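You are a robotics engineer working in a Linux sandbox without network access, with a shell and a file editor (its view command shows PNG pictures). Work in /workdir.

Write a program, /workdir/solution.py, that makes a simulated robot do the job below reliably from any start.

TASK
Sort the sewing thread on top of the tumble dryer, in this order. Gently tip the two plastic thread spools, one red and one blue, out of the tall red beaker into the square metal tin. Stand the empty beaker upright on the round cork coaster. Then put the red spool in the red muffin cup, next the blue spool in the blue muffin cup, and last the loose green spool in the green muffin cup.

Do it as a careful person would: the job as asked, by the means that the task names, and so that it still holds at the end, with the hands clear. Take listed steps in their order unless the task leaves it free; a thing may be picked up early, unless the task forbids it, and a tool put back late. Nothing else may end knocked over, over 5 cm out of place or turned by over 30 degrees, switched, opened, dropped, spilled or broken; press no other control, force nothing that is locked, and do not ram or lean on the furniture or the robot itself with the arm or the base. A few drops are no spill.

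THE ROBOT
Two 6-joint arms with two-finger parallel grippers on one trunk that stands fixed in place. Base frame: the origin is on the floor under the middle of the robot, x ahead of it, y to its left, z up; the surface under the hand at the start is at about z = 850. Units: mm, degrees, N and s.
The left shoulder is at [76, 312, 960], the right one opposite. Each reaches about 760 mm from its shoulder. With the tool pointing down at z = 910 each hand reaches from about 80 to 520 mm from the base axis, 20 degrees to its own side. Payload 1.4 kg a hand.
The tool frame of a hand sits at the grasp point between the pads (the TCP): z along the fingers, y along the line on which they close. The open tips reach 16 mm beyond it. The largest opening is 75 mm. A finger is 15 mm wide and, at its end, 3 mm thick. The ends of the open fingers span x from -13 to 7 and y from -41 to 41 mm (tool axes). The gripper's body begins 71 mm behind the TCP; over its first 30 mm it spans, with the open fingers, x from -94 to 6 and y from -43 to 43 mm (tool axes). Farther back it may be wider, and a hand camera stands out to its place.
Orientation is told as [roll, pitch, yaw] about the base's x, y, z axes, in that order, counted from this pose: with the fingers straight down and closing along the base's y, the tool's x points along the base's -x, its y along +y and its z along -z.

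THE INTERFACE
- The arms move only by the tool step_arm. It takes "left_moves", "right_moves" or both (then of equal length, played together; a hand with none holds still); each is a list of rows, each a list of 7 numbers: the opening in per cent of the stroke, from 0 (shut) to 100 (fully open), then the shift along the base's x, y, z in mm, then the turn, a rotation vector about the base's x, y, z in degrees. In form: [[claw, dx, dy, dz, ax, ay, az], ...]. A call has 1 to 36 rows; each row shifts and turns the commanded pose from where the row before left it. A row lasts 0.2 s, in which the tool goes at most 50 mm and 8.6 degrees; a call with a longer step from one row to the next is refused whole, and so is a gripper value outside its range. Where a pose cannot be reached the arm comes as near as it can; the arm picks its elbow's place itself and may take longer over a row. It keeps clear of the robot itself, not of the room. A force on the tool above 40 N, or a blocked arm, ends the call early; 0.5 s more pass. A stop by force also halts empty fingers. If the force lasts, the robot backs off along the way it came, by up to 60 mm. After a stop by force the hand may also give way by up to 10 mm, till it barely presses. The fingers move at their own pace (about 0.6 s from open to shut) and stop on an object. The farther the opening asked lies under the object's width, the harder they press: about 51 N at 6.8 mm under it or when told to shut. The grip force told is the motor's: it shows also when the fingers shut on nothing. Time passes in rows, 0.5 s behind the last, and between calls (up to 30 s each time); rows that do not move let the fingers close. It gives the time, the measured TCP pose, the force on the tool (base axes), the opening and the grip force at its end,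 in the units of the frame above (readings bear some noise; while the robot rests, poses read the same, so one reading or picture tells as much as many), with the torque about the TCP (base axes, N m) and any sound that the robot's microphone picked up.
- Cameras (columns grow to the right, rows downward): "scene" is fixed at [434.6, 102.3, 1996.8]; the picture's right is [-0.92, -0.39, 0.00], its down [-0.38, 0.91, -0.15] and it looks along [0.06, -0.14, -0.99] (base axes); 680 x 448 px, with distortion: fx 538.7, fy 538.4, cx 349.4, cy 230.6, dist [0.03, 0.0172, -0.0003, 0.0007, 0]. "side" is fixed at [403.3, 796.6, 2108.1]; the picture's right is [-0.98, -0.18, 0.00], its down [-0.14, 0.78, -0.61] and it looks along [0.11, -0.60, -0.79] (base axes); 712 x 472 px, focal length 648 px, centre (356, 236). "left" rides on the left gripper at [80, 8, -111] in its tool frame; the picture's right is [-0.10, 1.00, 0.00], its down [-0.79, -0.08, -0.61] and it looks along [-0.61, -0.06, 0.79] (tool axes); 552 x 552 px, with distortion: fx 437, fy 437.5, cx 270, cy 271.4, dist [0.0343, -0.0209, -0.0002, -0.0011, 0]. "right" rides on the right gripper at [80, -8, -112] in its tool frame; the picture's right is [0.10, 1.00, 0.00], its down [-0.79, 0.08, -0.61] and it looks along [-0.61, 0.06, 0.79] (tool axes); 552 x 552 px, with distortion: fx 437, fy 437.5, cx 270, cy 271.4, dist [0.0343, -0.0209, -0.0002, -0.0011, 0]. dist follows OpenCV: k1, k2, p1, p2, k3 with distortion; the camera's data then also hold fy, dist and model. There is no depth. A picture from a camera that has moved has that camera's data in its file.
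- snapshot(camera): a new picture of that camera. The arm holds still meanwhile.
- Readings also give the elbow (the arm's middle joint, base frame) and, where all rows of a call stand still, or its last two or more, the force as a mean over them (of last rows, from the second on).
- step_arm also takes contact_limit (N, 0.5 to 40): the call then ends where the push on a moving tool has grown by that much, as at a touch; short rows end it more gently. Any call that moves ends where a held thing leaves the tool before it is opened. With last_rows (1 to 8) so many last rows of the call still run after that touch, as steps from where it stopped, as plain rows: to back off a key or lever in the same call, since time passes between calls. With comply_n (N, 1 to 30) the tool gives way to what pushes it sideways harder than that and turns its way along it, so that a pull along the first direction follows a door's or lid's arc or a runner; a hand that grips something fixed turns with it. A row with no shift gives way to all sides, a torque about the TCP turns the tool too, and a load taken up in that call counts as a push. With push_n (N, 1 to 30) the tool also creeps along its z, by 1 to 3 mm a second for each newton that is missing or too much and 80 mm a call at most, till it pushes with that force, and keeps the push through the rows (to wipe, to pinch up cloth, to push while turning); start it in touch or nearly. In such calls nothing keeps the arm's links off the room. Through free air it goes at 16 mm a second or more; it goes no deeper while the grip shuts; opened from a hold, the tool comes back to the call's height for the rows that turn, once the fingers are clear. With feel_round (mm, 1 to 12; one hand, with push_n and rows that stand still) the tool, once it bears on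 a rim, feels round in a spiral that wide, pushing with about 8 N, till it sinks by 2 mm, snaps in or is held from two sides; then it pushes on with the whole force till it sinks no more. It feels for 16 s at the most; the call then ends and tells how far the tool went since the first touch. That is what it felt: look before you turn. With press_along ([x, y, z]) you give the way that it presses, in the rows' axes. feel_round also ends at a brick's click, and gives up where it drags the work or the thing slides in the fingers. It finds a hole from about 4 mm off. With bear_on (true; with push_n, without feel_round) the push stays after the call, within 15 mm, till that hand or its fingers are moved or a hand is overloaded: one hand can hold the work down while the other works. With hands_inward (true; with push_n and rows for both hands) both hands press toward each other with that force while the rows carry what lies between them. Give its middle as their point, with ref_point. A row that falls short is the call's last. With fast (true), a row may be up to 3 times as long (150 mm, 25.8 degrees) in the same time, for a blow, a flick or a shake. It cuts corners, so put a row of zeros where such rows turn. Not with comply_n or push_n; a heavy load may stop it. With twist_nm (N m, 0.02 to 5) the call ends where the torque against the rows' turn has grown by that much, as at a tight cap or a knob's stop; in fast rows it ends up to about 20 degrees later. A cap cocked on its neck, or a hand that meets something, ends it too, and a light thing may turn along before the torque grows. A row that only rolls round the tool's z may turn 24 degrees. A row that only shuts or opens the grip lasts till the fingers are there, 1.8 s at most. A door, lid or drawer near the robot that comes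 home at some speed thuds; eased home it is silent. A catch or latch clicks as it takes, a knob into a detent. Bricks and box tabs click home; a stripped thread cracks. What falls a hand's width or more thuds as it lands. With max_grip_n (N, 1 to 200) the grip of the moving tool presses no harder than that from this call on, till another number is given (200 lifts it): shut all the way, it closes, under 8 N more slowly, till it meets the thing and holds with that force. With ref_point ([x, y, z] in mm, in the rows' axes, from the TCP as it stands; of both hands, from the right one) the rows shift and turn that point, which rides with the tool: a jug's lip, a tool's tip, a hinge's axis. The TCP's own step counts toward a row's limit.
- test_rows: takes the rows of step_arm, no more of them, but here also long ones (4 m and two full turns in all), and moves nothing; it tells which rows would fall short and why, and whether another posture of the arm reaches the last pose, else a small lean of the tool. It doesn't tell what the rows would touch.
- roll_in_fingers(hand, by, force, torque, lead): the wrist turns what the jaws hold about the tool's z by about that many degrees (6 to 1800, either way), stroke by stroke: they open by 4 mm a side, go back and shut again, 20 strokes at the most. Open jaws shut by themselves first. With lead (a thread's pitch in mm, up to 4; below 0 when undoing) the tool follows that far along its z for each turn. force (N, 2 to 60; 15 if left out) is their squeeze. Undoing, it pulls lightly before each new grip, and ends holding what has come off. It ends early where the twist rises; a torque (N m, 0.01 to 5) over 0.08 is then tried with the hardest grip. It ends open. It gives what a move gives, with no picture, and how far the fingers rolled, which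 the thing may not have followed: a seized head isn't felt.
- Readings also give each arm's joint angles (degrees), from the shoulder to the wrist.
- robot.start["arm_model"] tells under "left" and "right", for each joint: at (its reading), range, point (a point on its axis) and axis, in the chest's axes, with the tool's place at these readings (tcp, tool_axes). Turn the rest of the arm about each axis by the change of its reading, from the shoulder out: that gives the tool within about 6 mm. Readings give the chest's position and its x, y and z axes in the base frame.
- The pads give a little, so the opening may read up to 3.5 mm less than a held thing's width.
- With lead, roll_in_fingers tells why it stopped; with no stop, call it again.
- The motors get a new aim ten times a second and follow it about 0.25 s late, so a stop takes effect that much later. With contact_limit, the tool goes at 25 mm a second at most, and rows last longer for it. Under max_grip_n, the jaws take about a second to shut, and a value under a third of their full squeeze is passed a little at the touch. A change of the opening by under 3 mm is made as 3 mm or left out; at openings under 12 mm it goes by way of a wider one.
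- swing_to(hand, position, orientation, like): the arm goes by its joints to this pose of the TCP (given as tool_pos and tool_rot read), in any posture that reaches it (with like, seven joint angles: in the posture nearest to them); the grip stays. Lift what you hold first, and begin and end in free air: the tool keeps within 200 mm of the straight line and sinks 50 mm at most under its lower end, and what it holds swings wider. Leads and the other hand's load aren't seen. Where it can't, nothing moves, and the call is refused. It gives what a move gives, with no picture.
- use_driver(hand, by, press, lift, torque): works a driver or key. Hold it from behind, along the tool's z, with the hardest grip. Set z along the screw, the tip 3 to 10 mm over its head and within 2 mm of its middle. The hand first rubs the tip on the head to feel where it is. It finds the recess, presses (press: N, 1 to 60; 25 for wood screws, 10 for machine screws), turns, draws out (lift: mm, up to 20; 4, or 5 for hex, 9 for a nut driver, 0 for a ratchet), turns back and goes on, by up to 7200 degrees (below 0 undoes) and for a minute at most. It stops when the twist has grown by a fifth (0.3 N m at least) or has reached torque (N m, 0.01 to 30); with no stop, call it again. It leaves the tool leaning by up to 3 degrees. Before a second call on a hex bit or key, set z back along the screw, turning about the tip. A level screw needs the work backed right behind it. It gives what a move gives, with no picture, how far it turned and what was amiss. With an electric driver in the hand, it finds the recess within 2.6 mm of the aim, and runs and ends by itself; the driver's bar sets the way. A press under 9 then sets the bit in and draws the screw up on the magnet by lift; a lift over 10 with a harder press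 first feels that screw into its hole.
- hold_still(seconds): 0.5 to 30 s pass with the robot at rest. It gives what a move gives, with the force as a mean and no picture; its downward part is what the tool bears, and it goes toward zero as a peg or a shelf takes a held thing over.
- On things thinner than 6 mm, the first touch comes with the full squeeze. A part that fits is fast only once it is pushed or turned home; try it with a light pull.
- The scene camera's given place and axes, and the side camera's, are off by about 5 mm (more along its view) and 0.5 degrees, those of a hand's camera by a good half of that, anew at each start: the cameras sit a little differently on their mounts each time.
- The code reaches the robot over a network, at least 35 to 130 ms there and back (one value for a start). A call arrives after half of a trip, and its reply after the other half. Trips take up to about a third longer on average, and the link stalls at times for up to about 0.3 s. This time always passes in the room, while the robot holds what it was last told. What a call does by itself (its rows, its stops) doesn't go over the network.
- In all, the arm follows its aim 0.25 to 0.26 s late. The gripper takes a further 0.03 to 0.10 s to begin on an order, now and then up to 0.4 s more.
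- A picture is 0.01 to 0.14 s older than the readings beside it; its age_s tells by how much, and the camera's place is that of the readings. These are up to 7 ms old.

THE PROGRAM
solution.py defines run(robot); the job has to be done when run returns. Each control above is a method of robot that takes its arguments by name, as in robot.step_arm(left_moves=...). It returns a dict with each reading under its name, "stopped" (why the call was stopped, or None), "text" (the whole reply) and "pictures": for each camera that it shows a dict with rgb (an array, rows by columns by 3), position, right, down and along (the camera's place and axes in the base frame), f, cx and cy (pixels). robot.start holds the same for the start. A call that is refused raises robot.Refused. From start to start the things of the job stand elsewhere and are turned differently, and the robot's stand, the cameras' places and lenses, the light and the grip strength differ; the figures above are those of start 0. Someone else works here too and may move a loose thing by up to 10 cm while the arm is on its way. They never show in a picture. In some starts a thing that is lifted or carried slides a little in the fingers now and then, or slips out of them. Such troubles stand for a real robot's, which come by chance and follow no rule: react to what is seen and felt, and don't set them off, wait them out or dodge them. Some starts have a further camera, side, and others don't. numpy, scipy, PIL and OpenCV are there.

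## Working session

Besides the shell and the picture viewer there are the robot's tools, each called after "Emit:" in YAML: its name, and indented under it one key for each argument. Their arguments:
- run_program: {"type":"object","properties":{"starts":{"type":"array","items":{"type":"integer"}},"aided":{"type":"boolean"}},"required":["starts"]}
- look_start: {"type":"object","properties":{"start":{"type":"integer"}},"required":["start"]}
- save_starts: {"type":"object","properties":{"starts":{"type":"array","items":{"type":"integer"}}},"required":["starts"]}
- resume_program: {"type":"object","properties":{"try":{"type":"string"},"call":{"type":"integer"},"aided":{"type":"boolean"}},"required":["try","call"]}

Start 0 reads:
time_s: 0.0
left_tool_pos: [238.1, 461.4, 1034.2]
left_tool_rot: [0.0, -0.4, 0.4]
left_ft_force: [-0.6, -0.2, -1.0]
left_ft_torque: [-0.01, 0.0, 0.04]
left_finger_gap: 75.0
left_finger_force: 0.0
left_joint angles: [-36.2, 1.3, 0.0, 90.8, 87.5, 89.7, -35.8]
left_elbow: [81.1, 314.9, 1223.9]
right_tool_pos: [397.4, -300.8, 884.8]
right_tool_rot: [0.4, -0.1, 0.0]
right_ft_force: [0.5, -0.1, 0.1]
right_ft_torque: [-0.02, -0.01, 0.03]
right_finger_gap: 75.0
right_finger_force: 0.1
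right_joint angles: [-0.2, 26.7, 0.0, 93.3, 59.8, 89.6, -0.3]
right_elbow: [198.9, -301.0, 1195.9]
chest position: [0.1, -0.1, 959.9]
chest axes: [[1.0, 0.0, 0.0], [0.0, 1.0, 0.0], [0.0, 0.0, 1.0]]
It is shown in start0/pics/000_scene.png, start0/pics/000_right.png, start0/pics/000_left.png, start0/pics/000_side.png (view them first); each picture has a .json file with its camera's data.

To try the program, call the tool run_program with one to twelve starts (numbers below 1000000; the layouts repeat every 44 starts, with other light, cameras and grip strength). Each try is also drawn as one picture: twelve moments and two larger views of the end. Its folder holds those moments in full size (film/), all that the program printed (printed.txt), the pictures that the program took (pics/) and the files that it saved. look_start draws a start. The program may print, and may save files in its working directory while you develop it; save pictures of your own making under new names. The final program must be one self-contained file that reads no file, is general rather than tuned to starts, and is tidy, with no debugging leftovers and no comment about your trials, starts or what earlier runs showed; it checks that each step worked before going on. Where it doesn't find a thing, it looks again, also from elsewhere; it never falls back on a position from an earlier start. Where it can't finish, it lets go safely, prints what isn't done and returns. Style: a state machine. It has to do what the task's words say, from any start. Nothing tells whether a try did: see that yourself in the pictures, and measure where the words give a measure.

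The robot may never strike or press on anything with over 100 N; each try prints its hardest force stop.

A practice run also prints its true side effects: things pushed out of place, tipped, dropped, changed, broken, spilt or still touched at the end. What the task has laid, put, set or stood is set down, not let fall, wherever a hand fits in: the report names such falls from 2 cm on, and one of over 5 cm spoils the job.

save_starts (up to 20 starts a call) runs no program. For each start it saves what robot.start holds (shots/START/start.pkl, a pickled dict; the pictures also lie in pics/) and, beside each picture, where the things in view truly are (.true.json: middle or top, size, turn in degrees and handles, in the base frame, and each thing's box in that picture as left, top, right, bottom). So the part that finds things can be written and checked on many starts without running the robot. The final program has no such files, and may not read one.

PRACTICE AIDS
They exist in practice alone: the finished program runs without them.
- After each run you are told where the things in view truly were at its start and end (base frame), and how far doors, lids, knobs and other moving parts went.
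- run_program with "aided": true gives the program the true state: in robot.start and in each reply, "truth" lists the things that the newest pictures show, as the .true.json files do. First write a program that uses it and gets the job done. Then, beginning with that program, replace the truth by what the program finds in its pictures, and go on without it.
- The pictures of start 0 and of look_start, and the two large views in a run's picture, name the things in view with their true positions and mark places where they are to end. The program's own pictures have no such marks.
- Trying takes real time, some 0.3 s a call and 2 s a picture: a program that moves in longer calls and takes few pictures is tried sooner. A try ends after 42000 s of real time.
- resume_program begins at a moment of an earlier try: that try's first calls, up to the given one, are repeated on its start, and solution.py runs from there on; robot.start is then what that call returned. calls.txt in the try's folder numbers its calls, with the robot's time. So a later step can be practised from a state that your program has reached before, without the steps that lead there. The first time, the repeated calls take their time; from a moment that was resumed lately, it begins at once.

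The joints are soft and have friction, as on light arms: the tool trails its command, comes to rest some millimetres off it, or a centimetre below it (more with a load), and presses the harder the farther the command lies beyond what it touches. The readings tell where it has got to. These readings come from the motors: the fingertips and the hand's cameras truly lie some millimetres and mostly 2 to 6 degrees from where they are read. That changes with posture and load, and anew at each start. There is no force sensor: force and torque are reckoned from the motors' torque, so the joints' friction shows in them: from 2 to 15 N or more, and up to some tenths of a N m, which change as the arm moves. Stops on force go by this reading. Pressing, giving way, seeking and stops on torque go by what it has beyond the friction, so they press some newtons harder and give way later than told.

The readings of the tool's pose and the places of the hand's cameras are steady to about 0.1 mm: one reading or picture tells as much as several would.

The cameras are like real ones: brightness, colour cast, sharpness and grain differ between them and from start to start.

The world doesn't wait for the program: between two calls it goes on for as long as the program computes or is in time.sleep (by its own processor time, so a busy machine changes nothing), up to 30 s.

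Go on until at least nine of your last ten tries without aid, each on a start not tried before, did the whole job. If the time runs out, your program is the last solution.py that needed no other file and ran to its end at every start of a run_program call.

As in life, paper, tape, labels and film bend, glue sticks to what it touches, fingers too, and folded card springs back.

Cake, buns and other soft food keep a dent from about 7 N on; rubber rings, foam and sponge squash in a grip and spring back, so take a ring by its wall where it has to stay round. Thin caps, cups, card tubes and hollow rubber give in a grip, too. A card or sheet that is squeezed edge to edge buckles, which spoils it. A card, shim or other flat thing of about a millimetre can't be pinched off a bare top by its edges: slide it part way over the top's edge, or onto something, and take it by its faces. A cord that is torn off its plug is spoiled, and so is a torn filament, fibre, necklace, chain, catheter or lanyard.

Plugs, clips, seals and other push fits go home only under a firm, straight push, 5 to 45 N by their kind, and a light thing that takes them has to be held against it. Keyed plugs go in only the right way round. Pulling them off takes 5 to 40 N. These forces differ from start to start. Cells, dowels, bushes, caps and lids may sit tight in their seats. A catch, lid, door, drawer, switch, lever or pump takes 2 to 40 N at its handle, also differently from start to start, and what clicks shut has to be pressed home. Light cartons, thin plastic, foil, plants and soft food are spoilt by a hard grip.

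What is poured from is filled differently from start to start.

```bash
cd /workdir; ls -laR . | head -50; cat start0/pics/*.json; nproc; free -g; python3 -c "import cv2, scipy, numpy; print(cv2.__version__, scipy.__version__, numpy.__version__)"; pip list 2>/dev/null
```

```text
.:
total 16
drwxr-xr-x  4 agent agent 4096 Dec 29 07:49 .
drwxr-xr-x 22 root  root  4096 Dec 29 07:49 ..
drwxr-xr-x  2 agent agent 4096 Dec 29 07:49 pics
drwxr-xr-x  3 agent agent 4096 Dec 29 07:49 start0

./pics:
total 8
drwxr-xr-x 2 agent agent 4096 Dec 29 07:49 .
drwxr-xr-x 4 agent agent 4096 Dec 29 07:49 ..

./start0:
total 12
drwxr-xr-x 3 agent agent 4096 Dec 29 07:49 .
drwxr-xr-x 4 agent agent 4096 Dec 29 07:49 ..
drwxr-xr-x 2 agent agent 4096 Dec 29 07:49 pics

./start0/pics:
total 1764
drwxr-xr-x 2 agent agent   4096 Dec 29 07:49 .
drwxr-xr-x 3 agent agent   4096 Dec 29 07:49 ..
-rw-r--r-- 1 agent agent    277 Jan  1  1970 000_left.json
-rw-r--r-- 1 agent agent 453706 Jan  1  1970 000_left.png
-rw-r--r-- 1 agent agent    276 Jan  1  1970 000_right.json
-rw-r--r-- 1 agent agent 429828 Jan  1  1970 000_right.png
-rw-r--r-- 1 agent agent    270 Jan  1  1970 000_scene.json
-rw-r--r-- 1 agent agent 388210 Jan  1  1970 000_scene.png
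-rw-r--r-- 1 agent agent    196 Jan  1  1970 000_side.json
-rw-r--r-- 1 agent agent 504160 Jan  1  1970 000_side.png
{"position": [157.5, 469.0, 1145.6], "right": [0.0909, 0.9958, 0.0002], "down": [0.7826, -0.0715, 0.6184], "along": [0.6159, -0.0561, -0.7858], "f": 437.0, "cx": 270.0, "cy": 271.4, "fy": 437.5, "dist": [0.0343, -0.0209, -0.0002, -0.0011, 0], "model": "radial", "age_s": 0.049}{"position": [317.3, -310.0, 995.5], "right": [-0.0984, 0.9951, 0.0059], "down": [0.7852, 0.0739, 0.6149], "along": [0.6115, 0.0651, -0.7886], "f": 437.0, "cx": 270.0, "cy": 271.4, "fy": 437.5, "dist": [0.0343, -0.0209, -0.0002, -0.0011, 0], "model": "radial", "age_s": 0.023}{"position": [434.6, 102.3, 1996.8], "right": [-0.9214, -0.3885, 0.0], "down": [-0.3838, 0.9104, -0.1546], "along": [0.06, -0.1424, -0.988], "f": 538.7, "cx": 349.4, "cy": 230.6, "fy": 538.4, "dist": [0.03, 0.0172, -0.0003, 0.0007, 0], "model": "radial", "age_s": 0.035}{"position": [403.3, 796.6, 2108.1], "right": [-0.9845, -0.1754, 0.0], "down": [-0.1389, 0.7798, -0.6104], "along": [0.1071, -0.601, -0.7921], "f": 648.4, "cx": 356.0, "cy": 236.0, "age_s": 0.045}2
               total        used        free      shared  buff/cache   available
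Mem:               3           0           3           0           0           3
Swap:              0           0           0
4.12.0 1.16.1 2.3.5
```

View /workdir/start0/pics/000_scene.png

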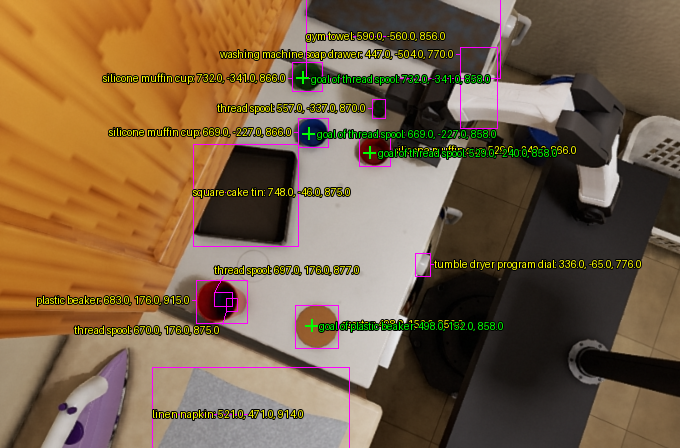

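View /workdir/start0/pics/000_right.png

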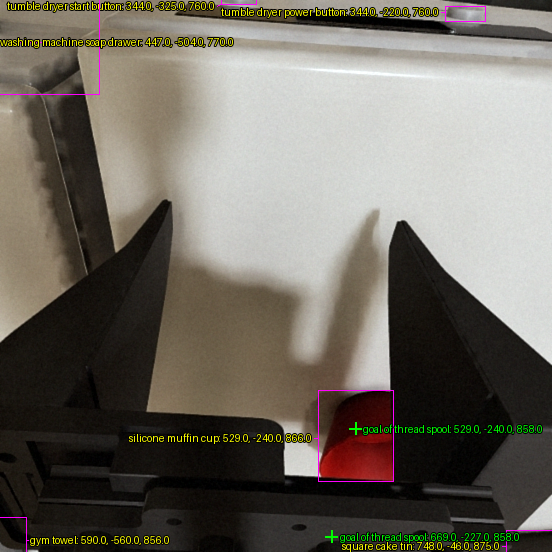

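View /workdir/start0/pics/000_left.png

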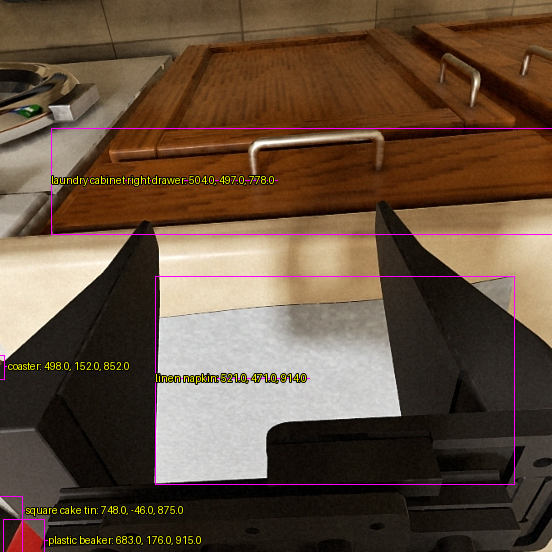

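View /workdir/start0/pics/000_side.png

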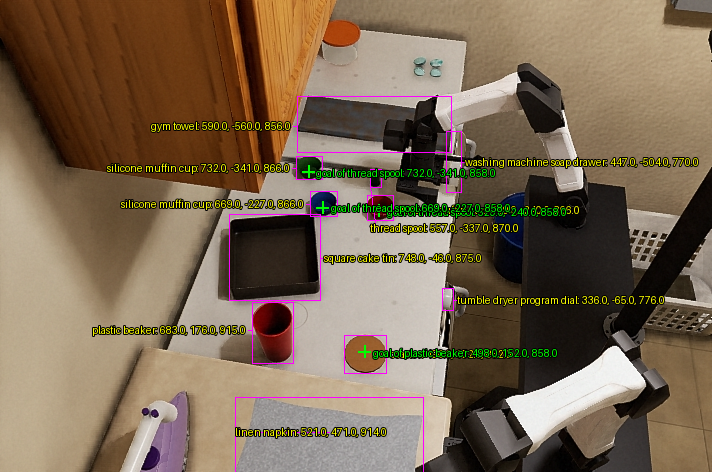

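Emit:
save_starts:
  starts: [0,1,2,3,4,5,6,7,8,9,10,11,12,13,14,15,16,17,18,19]

```text
shots/0: start.pkl, pics/000_scene.true.json, pics/000_right.true.json, pics/000_left.true.json, pics/000_side.true.json
shots/1: start.pkl, pics/000_scene.true.json, pics/000_right.true.json, pics/000_left.true.json, pics/000_side.true.json
shots/2: start.pkl, pics/000_scene.true.json, pics/000_right.true.json, pics/000_left.true.json, pics/000_side.true.json
shots/3: start.pkl, pics/000_scene.true.json, pics/000_right.true.json, pics/000_left.true.json, pics/000_side.true.json
shots/4: start.pkl, pics/000_scene.true.json, pics/000_right.true.json, pics/000_left.true.json, pics/000_side.true.json
shots/5: start.pkl, pics/000_scene.true.json, pics/000_right.true.json, pics/000_left.true.json, pics/000_side.true.json
shots/6: start.pkl, pics/000_scene.true.json, pics/000_right.true.json, pics/000_left.true.json, pics/000_side.true.json
shots/7: start.pkl, pics/000_scene.true.json, pics/000_right.true.json, pics/000_left.true.json, pics/000_side.true.json
shots/8: start.pkl, pics/000_scene.true.json, pics/000_right.true.json, pics/000_left.true.json, pics/000_side.true.json
shots/9: start.pkl, pics/000_scene.true.json, pics/000_right.true.json, pics/000_left.true.json, pics/000_side.true.json
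shots/10: start.pkl, pics/000_scene.true.json, pics/000_right.true.json, pics/000_left.true.json, pics/000_side.true.json
shots/11: start.pkl, pics/000_scene.true.json, pics/000_right.true.json, pics/000_left.true.json, pics/000_side.true.json
shots/12: start.pkl, pics/000_scene.true.json, pics/000_right.true.json, pics/000_left.true.json, pics/000_side.true.json
shots/13: start.pkl, pics/000_scene.true.json, pics/000_right.true.json, pics/000_left.true.json, pics/000_side.true.json
shots/14: start.pkl, pics/000_scene.true.json, pics/000_right.true.json, pics/000_left.true.json, pics/000_side.true.json
shots/15: start.pkl, pics/000_scene.true.json, pics/000_right.true.json, pics/000_left.true.json, pics/000_side.true.json
shots/16: start.pkl, pics/000_scene.true.json, pics/000_right.true.json, pics/000_left.true.json, pics/000_side.true.json
start 17: the simulator could not run this start; take another
shots/18: start.pkl, pics/000_scene.true.json, pics/000_right.true.json, pics/000_left.true.json, pics/000_side.true.json
shots/19: start.pkl, pics/000_scene.true.json, pics/000_right.true.json, pics/000_left.true.json, pics/000_side.true.json
```

Emit:
save_starts:
  starts: [20,21,22,23,24,25,26,27,28,29,30,31,32,33,34,35,36,37,38,39]

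```text
shots/20: start.pkl, pics/000_scene.true.json, pics/000_right.true.json, pics/000_left.true.json, pics/000_side.true.json
shots/21: start.pkl, pics/000_scene.true.json, pics/000_right.true.json, pics/000_left.true.json, pics/000_side.true.json
shots/22: start.pkl, pics/000_scene.true.json, pics/000_right.true.json, pics/000_left.true.json, pics/000_side.true.json
shots/23: start.pkl, pics/000_scene.true.json, pics/000_right.true.json, pics/000_left.true.json, pics/000_side.true.json
shots/24: start.pkl, pics/000_scene.true.json, pics/000_right.true.json, pics/000_left.true.json, pics/000_side.true.json
shots/25: start.pkl, pics/000_scene.true.json, pics/000_right.true.json, pics/000_left.true.json, pics/000_side.true.json
shots/26: start.pkl, pics/000_scene.true.json, pics/000_right.true.json, pics/000_left.true.json, pics/000_side.true.json
shots/27: start.pkl, pics/000_scene.true.json, pics/000_right.true.json, pics/000_left.true.json, pics/000_side.true.json
shots/28: start.pkl, pics/000_scene.true.json, pics/000_right.true.json, pics/000_left.true.json, pics/000_side.true.json
shots/29: start.pkl, pics/000_scene.true.json, pics/000_right.true.json, pics/000_left.true.json, pics/000_side.true.json
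shots/30: start.pkl, pics/000_scene.true.json, pics/000_right.true.json, pics/000_left.true.json, pics/000_side.true.json
shots/31: start.pkl, pics/000_scene.true.json, pics/000_right.true.json, pics/000_left.true.json, pics/000_side.true.json
shots/32: start.pkl, pics/000_scene.true.json, pics/000_right.true.json, pics/000_left.true.json, pics/000_side.true.json
shots/33: start.pkl, pics/000_scene.true.json, pics/000_right.true.json, pics/000_left.true.json, pics/000_side.true.json
shots/34: start.pkl, pics/000_scene.true.json, pics/000_right.true.json, pics/000_left.true.json, pics/000_side.true.json
shots/35: start.pkl, pics/000_scene.true.json, pics/000_right.true.json, pics/000_left.true.json, pics/000_side.true.json
shots/36: start.pkl, pics/000_scene.true.json, pics/000_right.true.json, pics/000_left.true.json, pics/000_side.true.json
shots/37: start.pkl, pics/000_scene.true.json, pics/000_right.true.json, pics/000_left.true.json, pics/000_side.true.json
shots/38: start.pkl, pics/000_scene.true.json, pics/000_right.true.json, pics/000_left.true.json, pics/000_side.true.json
shots/39: start.pkl, pics/000_scene.true.json, pics/000_right.true.json, pics/000_left.true.json, pics/000_side.true.json
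```

```bash
cd /workdir; ls shots/0 shots/0/pics; cat shots/0/pics/000_scene.true.json; echo; cat shots/0/pics/000_side.true.json; python3 -c "
import pickle
d=pickle.load(open('shots/0/start.pkl','rb'))
for k,v in d.items():
    if k=='pictures':
        for c,p in v.items(): print(c,{a:(b if a!='rgb' else b.shape) for a,b in p.items()})
    else: print(k,':',v)
"
```

```text
shots/0:
pics
start.pkl

shots/0/pics:
000_left.json
000_left.png
000_left.true.json
000_right.json
000_right.png
000_right.true.json
000_scene.json
000_scene.png
000_scene.true.json
000_side.json
000_side.png
000_side.true.json
{"time_s": 0.0, "things": [{"name": "plastic beaker", "centre": [683.0, 176.0, 915.0], "size": [80.0, 76.0, 130.0], "yaw": 0.0, "tilt": 0, "foot_top_z": [850.0, 980.0], "box": [196, 280, 247, 323]}, {"name": "square cake tin", "centre": [748.0, -46.0, 875.0], "size": [200.0, 200.0, 50.0], "yaw": -164.0, "tilt": 0, "foot_top_z": [850.0, 900.0], "box": [193, 144, 298, 246]}, {"name": "coaster", "centre": [498.0, 152.0, 852.0], "size": [90.0, 90.0, 5.0], "yaw": 145.0, "tilt": 0, "foot_top_z": [850.0, 855.0], "box": [295, 305, 338, 348]}, {"name": "thread spool", "centre": [670.0, 176.0, 875.0], "size": [28.0, 28.0, 40.0], "yaw": 8.0, "tilt": 0, "foot_top_z": [855.0, 895.0], "box": [226, 298, 237, 311]}, {"name": "silicone muffin cup", "centre": [529.0, -240.0, 866.0], "size": [66.0, 63.0, 31.0], "yaw": 0.0, "tilt": 0, "foot_top_z": [850.0, 881.0], "box": [359, 136, 390, 166]}, {"name": "thread spool", "centre": [697.0, 176.0, 877.0], "size": [28.0, 28.0, 40.0], "yaw": 7.0, "tilt": 4, "foot_top_z": [856.0, 898.0], "box": [214, 292, 232, 306]}, {"name": "silicone muffin cup", "centre": [669.0, -227.0, 866.0], "size": [66.0, 63.0, 31.0], "yaw": 155.0, "tilt": 0, "foot_top_z": [850.0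, 881.0], "box": [298, 118, 328, 147]}, {"name": "thread spool", "centre": [557.0, -337.0, 870.0], "size": [28.0, 28.0, 40.0], "yaw": 27.0, "tilt": 0, "foot_top_z": [850.0, 890.0], "box": [372, 99, 385, 118]}, {"name": "silicone muffin cup", "centre": [732.0, -341.0, 866.0], "size": [66.0, 63.0, 31.0], "yaw": 17.0, "tilt": 0, "foot_top_z": [850.0, 881.0], "box": [292, 62, 322, 91]}, {"name": "tumble dryer start button", "centre": [344.0, -325.0, 760.0], "handles": [[342.0, -325.0, 760.0]], "moves": "slides", "axis": [1.0, 0.0, 0.0], "now": -0.0, "shut_open": [0.0, 2.0]}, {"name": "tumble dryer power button", "centre": [344.0, -220.0, 760.0], "handles": [[342.0, -220.0, 760.0]], "moves": "slides", "axis": [1.0, 0.0, 0.0], "now": -0.0, "shut_open": [0.0, 2.0]}, {"name": "washing machine soap drawer", "centre": [447.0, -504.0, 770.0], "handles": [[342.0, -500.0, 751.0]], "moves": "slides", "axis": [-1.0, 0.0, 0.0], "now": 0.0, "shut_open": [0.0, 200.0], "box": [460, 47, 497, 128]}, {"name": "tumble dryer program dial", "centre": [336.0, -65.0, 776.0], "handles": [[334.0, -65.0, 776.0]], "moves": "turns", "axis": [1.0, 0.0, 0.0], "pivot": [346.0, -65.0, 776.0], "now": -0.0, "shut_open": [0.0, 315.0], "box": [415, 253, 430, 276]}, {"name": "linen napkin", "centre": [521.0, 471.0, 914.0], "corners": [[672.0, 637.0, 917.0], [349.0, 617.0, 915.0], [363.0, 294.0, 916.0], [686.0, 315.0, 915.0]], "top_z": 917.0, "own_corners": [[363.0, 294.0, 916.0], [686.0, 315.0, 915.0], [672.0, 637.0, 917.0], [349.0, 617.0, 915.0]], "lies_open": 1.0, "box": [152, 367, 349, 462]}, {"name": "gym towel", "centre": [590.0, -560.0, 856.0], "corners": [[799.0, -487.0, 853.0], [378.0, -483.0, 853.0], [381.0, -634.0, 853.0], [802.0, -637.0, 853.0]], "top_z": 862.0, "own_corners": [[802.0, -637.0, 853.0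], [802.0, -630.0, 859.0], [381.0, -630.0, 859.0], [381.0, -634.0, 853.0]], "lies_open": 0.52, "box": [306, -1, 500, 78]}, {"name": "laundry cabinet right drawer", "centre": [504.0, 497.0, 778.0], "handles": [[289.0, 497.0, 796.0]], "moves": "slides", "axis": [-1.0, 0.0, 0.0], "now": 0.0, "shut_open": [0.0, 370.0]}]}
{"time_s": 0.0, "things": [{"name": "plastic beaker", "centre": [683.0, 176.0, 915.0], "size": [80.0, 76.0, 130.0], "yaw": 0.0, "tilt": 0, "foot_top_z": [850.0, 980.0], "box": [252, 302, 293, 363]}, {"name": "square cake tin", "centre": [748.0, -46.0, 875.0], "size": [200.0, 200.0, 50.0], "yaw": -164.0, "tilt": 0, "foot_top_z": [850.0, 900.0], "box": [229, 214, 320, 300]}, {"name": "coaster", "centre": [498.0, 152.0, 852.0], "size": [90.0, 90.0, 5.0], "yaw": 145.0, "tilt": 0, "foot_top_z": [850.0, 855.0], "box": [344, 335, 386, 373]}, {"name": "thread spool", "centre": [670.0, 176.0, 875.0], "size": [28.0, 28.0, 40.0], "yaw": 8.0, "tilt": 0, "foot_top_z": [855.0, 895.0]}, {"name": "silicone muffin cup", "centre": [529.0, -240.0, 866.0], "size": [66.0, 63.0, 31.0], "yaw": 0.0, "tilt": 0, "foot_top_z": [850.0, 881.0], "box": [367, 195, 393, 220]}, {"name": "thread spool", "centre": [697.0, 176.0, 877.0], "size": [28.0, 28.0, 40.0], "yaw": 7.0, "tilt": 4, "foot_top_z": [856.0, 898.0]}, {"name": "silicone muffin cup", "centre": [669.0, -227.0, 866.0], "size": [66.0, 63.0, 31.0], "yaw": 155.0, "tilt": 0, "foot_top_z": [850.0, 881.0], "box": [310, 191, 337, 216]}, {"name": "thread spool", "centre": [557.0, -337.0, 870.0], "size": [28.0, 28.0, 40.0], "yaw": 27.0, "tilt": 0, "foot_top_z": [850.0, 890.0], "box": [370, 169, 381, 187]}, {"name": "silicone muffin cup", "centre": [732.0, -341.0, 866.0], "size": [66.0, 63.0, 31.0], "yaw": 17.0, "tilt": 0, "foot_top_z": [850.0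, 881.0], "box": [296, 156, 322, 179]}, {"name": "tumble dryer start button", "centre": [344.0, -325.0, 760.0], "handles": [[342.0, -325.0, 760.0]], "moves": "slides", "axis": [1.0, 0.0, 0.0], "now": -0.0, "shut_open": [0.0, 2.0]}, {"name": "tumble dryer power button", "centre": [344.0, -220.0, 760.0], "handles": [[342.0, -220.0, 760.0]], "moves": "slides", "axis": [1.0, 0.0, 0.0], "now": -0.0, "shut_open": [0.0, 2.0]}, {"name": "washing machine soap drawer", "centre": [447.0, -504.0, 770.0], "handles": [[342.0, -500.0, 751.0]], "moves": "slides", "axis": [-1.0, 0.0, 0.0], "now": 0.0, "shut_open": [0.0, 200.0], "box": [446, 131, 461, 192]}, {"name": "tumble dryer program dial", "centre": [336.0, -65.0, 776.0], "handles": [[334.0, -65.0, 776.0]], "moves": "turns", "axis": [1.0, 0.0, 0.0], "pivot": [346.0, -65.0, 776.0], "now": -0.0, "shut_open": [0.0, 315.0], "box": [442, 288, 453, 310]}, {"name": "linen napkin", "centre": [521.0, 471.0, 914.0], "corners": [[672.0, 637.0, 917.0], [349.0, 617.0, 915.0], [363.0, 294.0, 916.0], [686.0, 315.0, 915.0]], "top_z": 917.0, "own_corners": [[363.0, 294.0, 916.0], [686.0, 315.0, 915.0], [672.0, 637.0, 917.0], [349.0, 617.0, 915.0]], "lies_open": 1.0, "box": [235, 397, 423, 472]}, {"name": "gym towel", "centre": [590.0, -560.0, 856.0], "corners": [[799.0, -487.0, 853.0], [378.0, -483.0, 853.0], [381.0, -634.0, 853.0], [802.0, -637.0, 853.0]], "top_z": 862.0, "own_corners": [[802.0, -637.0, 853.0], [802.0, -630.0, 859.0], [381.0, -630.0, 859.0], [381.0, -634.0, 853.0]], "lies_open": 0.52, "box": [297, 96, 451, 152]}, {"name": "laundry cabinet right drawer", "centre": [504.0, 497.0, 778.0], "handles": [[289.0, 497.0, 796.0]], "moves": "slides", "axis": [-1.0, 0.0, 0.0], "now": 0.0, "shut_open": [0.0, 370.0]}]}stopped : None
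text : time_s: 0.0
left_tool_pos: [238.1, 461.4, 1034.2]
left_tool_rot: [0.0, -0.4, 0.4]
left_ft_force: [-0.6, -0.2, -1.0]
left_ft_torque: [-0.01, 0.0, 0.04]
left_finger_gap: 75.0
left_finger_force: 0.0
left_joint angles: [-36.2, 1.3, 0.0, 90.8, 87.5, 89.7, -35.8]
left_elbow: [81.1, 314.9, 1223.9]
right_tool_pos: [397.4, -300.8, 884.8]
right_tool_rot: [0.4, -0.1, 0.0]
right_ft_force: [0.5, -0.1, 0.1]
right_ft_torque: [-0.02, -0.01, 0.03]
right_finger_gap: 75.0
right_finger_force: 0.1
right_joint angles: [-0.2, 26.7, 0.0, 93.3, 59.8, 89.6, -0.3]
right_elbow: [198.9, -301.0, 1195.9]
chest position: [0.1, -0.1, 959.9]
chest axes: [[1.0, 0.0, 0.0], [0.0, 1.0, 0.0], [0.0, 0.0, 1.0]]
time_s : 0.0
left_tool_pos : [238.1, 461.4, 1034.2]
left_tool_rot : [0.0, -0.4, 0.4]
left_ft_force : [-0.6, -0.2, -1.0]
left_ft_torque : [-0.01, 0.0, 0.04]
left_finger_gap : 75.0
left_finger_force : 0.0
left_joint angles : [-36.2, 1.3, 0.0, 90.8, 87.5, 89.7, -35.8]
left_elbow : [81.1, 314.9, 1223.9]
right_tool_pos : [397.4, -300.8, 884.8]
right_tool_rot : [0.4, -0.1, 0.0]
right_ft_force : [0.5, -0.1, 0.1]
right_ft_torque : [-0.02, -0.01, 0.03]
right_finger_gap : 75.0
right_finger_force : 0.1
right_joint angles : [-0.2, 26.7, 0.0, 93.3, 59.8, 89.6, -0.3]
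right_elbow : [198.9, -301.0, 1195.9]
chest position : [0.1, -0.1, 959.9]
chest axes : [[1.0, 0.0, 0.0], [0.0, 1.0, 0.0], [0.0, 0.0, 1.0]]
scene {'position': array([ 434.6,  102.3, 1996.8]), 'right': array([-0.9214, -0.3885,  0.    ]), 'down': array([-0.3838,  0.9104, -0.1546]), 'along': array([ 0.06  , -0.1424, -0.988 ]), 'f': 538.7, 'cx': 349.4, 'cy': 230.6, 'fy': 538.4, 'dist': array([ 0.03  ,  0.0172, -0.0003,  0.0007,  0.    ]), 'model': 'radial', 'age_s': 0.035, 'rgb': (448, 680, 3)}
right {'position': array([ 317.3, -310. ,  995.5]), 'right': array([-0.0984,  0.9951,  0.0059]), 'down': array([0.7852, 0.0739, 0.6149]), 'along': array([ 0.6115,  0.0651, -0.7886]), 'f': 437.0, 'cx': 270.0, 'cy': 271.4, 'fy': 437.5, 'dist': array([ 0.0343, -0.0209, -0.0002, -0.0011,  0.    ]), 'model': 'radial', 'age_s': 0.023, 'rgb': (552, 552, 3)}
left {'position': array([ 157.5,  469. , 1145.6]), 'right': array([9.090e-02, 9.958e-01, 2.000e-04]), 'down': array([ 0.7826, -0.0715,  0.6184]), 'along': array([ 0.6159, -0.0561, -0.7858]), 'f': 437.0, 'cx': 270.0, 'cy': 271.4, 'fy': 437.5, 'dist': array([ 0.0343, -0.0209, -0.0002, -0.0011,  0.    ]), 'model': 'radial', 'age_s': 0.049, 'rgb': (552, 552, 3)}
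side {'position': array([ 403.3,  796.6, 2108.1]), 'right': array([-0.9845, -0.1754,  0.    ]), 'down': array([-0.1389,  0.7798, -0.6104]), 'along': array([ 0.1071, -0.601 , -0.7921]), 'f': 648.4, 'cx': 356.0, 'cy': 236.0, 'age_s': 0.045, 'rgb': (472, 712, 3)}
arm_model : {'left': {'at': [-36.2, 1.33, 0.0, 90.79, 87.53, 89.73, -35.85], 'range': [[-148.0, 173.0], [-88.0, 118.0], [0.0, 0.0], [2.0, 175.0], [-88.0, 88.0], [2.0, 178.0], [-118.0, 118.0]], 'point': [[60.0, 300.0, -40.9], [76.2, 311.8, 0.0], [76.2, 311.8, 0.0], [81.1, 315.4, 263.9], [280.5, 461.3, 314.8], [312.7, 485.0, 241.1], [281.1, 461.6, 205.5]], 'axis': [[0.0, 0.0, -1.0], [-0.5906, 0.8069, 0.0], [0.0, 0.0, 0.0], [-0.5906, 0.8069, 0.0], [-0.5906, 0.8069, 0.0], [0.8069, 0.5906, 0.0061], [-0.0078, 0.0002, 1.0]], 'slides': [False, False, False, False, False, False, False], 'tcp': [238.1, 461.3, 74.2], 'tool_axes': [[-1.0, -0.0061, -0.0078], [-0.0061, 1.0, -0.0002], [0.0078, -0.0002, -1.0]]}, 'right': {'at': [-0.24, 26.72, 0.0, 93.29, 59.84, 89.63, -0.29], 'range': [[-148.0, 173.0], [-88.0, 118.0], [0.0, 0.0], [2.0, 175.0], [-88.0, 88.0], [2.0, 178.0], [-118.0, 118.0]], 'point': [[60.0, -300.0, -40.9], [80.0, -300.1, 0.0], [80.0, -300.1, 0.0], [198.7, -300.6, 235.8], [440.9, -301.6, 165.2], [480.6, -301.8, 91.3], [441.1, -301.4, 55.9]], 'axis': [[0.0, 0.0, 1.0], [0.0042, 1.0, 0.0], [0.0, 0.0, 0.0], [0.0042, 1.0, 0.0], [0.0042, 1.0, 0.0], [-1.0, 0.0042, -0.0025], [0.0026, 0.0065, -1.0]], 'slides': [False, False, False, False, False, False, False], 'tcp': [397.5, -300.6, -75.2], 'tool_axes': [[-1.0, -0.0008, -0.0026], [-0.0008, 1.0, 0.0065], [0.0026, 0.0065, -1.0]]}}
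```

Emit:
save_starts:
  starts: [40,41,42,43,61]

```text
shots/40: start.pkl, pics/000_scene.true.json, pics/000_right.true.json, pics/000_left.true.json, pics/000_side.true.json
shots/41: start.pkl, pics/000_scene.true.json, pics/000_right.true.json, pics/000_left.true.json, pics/000_side.true.json
shots/42: start.pkl, pics/000_scene.true.json, pics/000_right.true.json, pics/000_left.true.json, pics/000_side.true.json
shots/43: start.pkl, pics/000_scene.true.json, pics/000_right.true.json, pics/000_left.true.json, pics/000_side.true.json
start 61: the simulator could not run this start; take another
```

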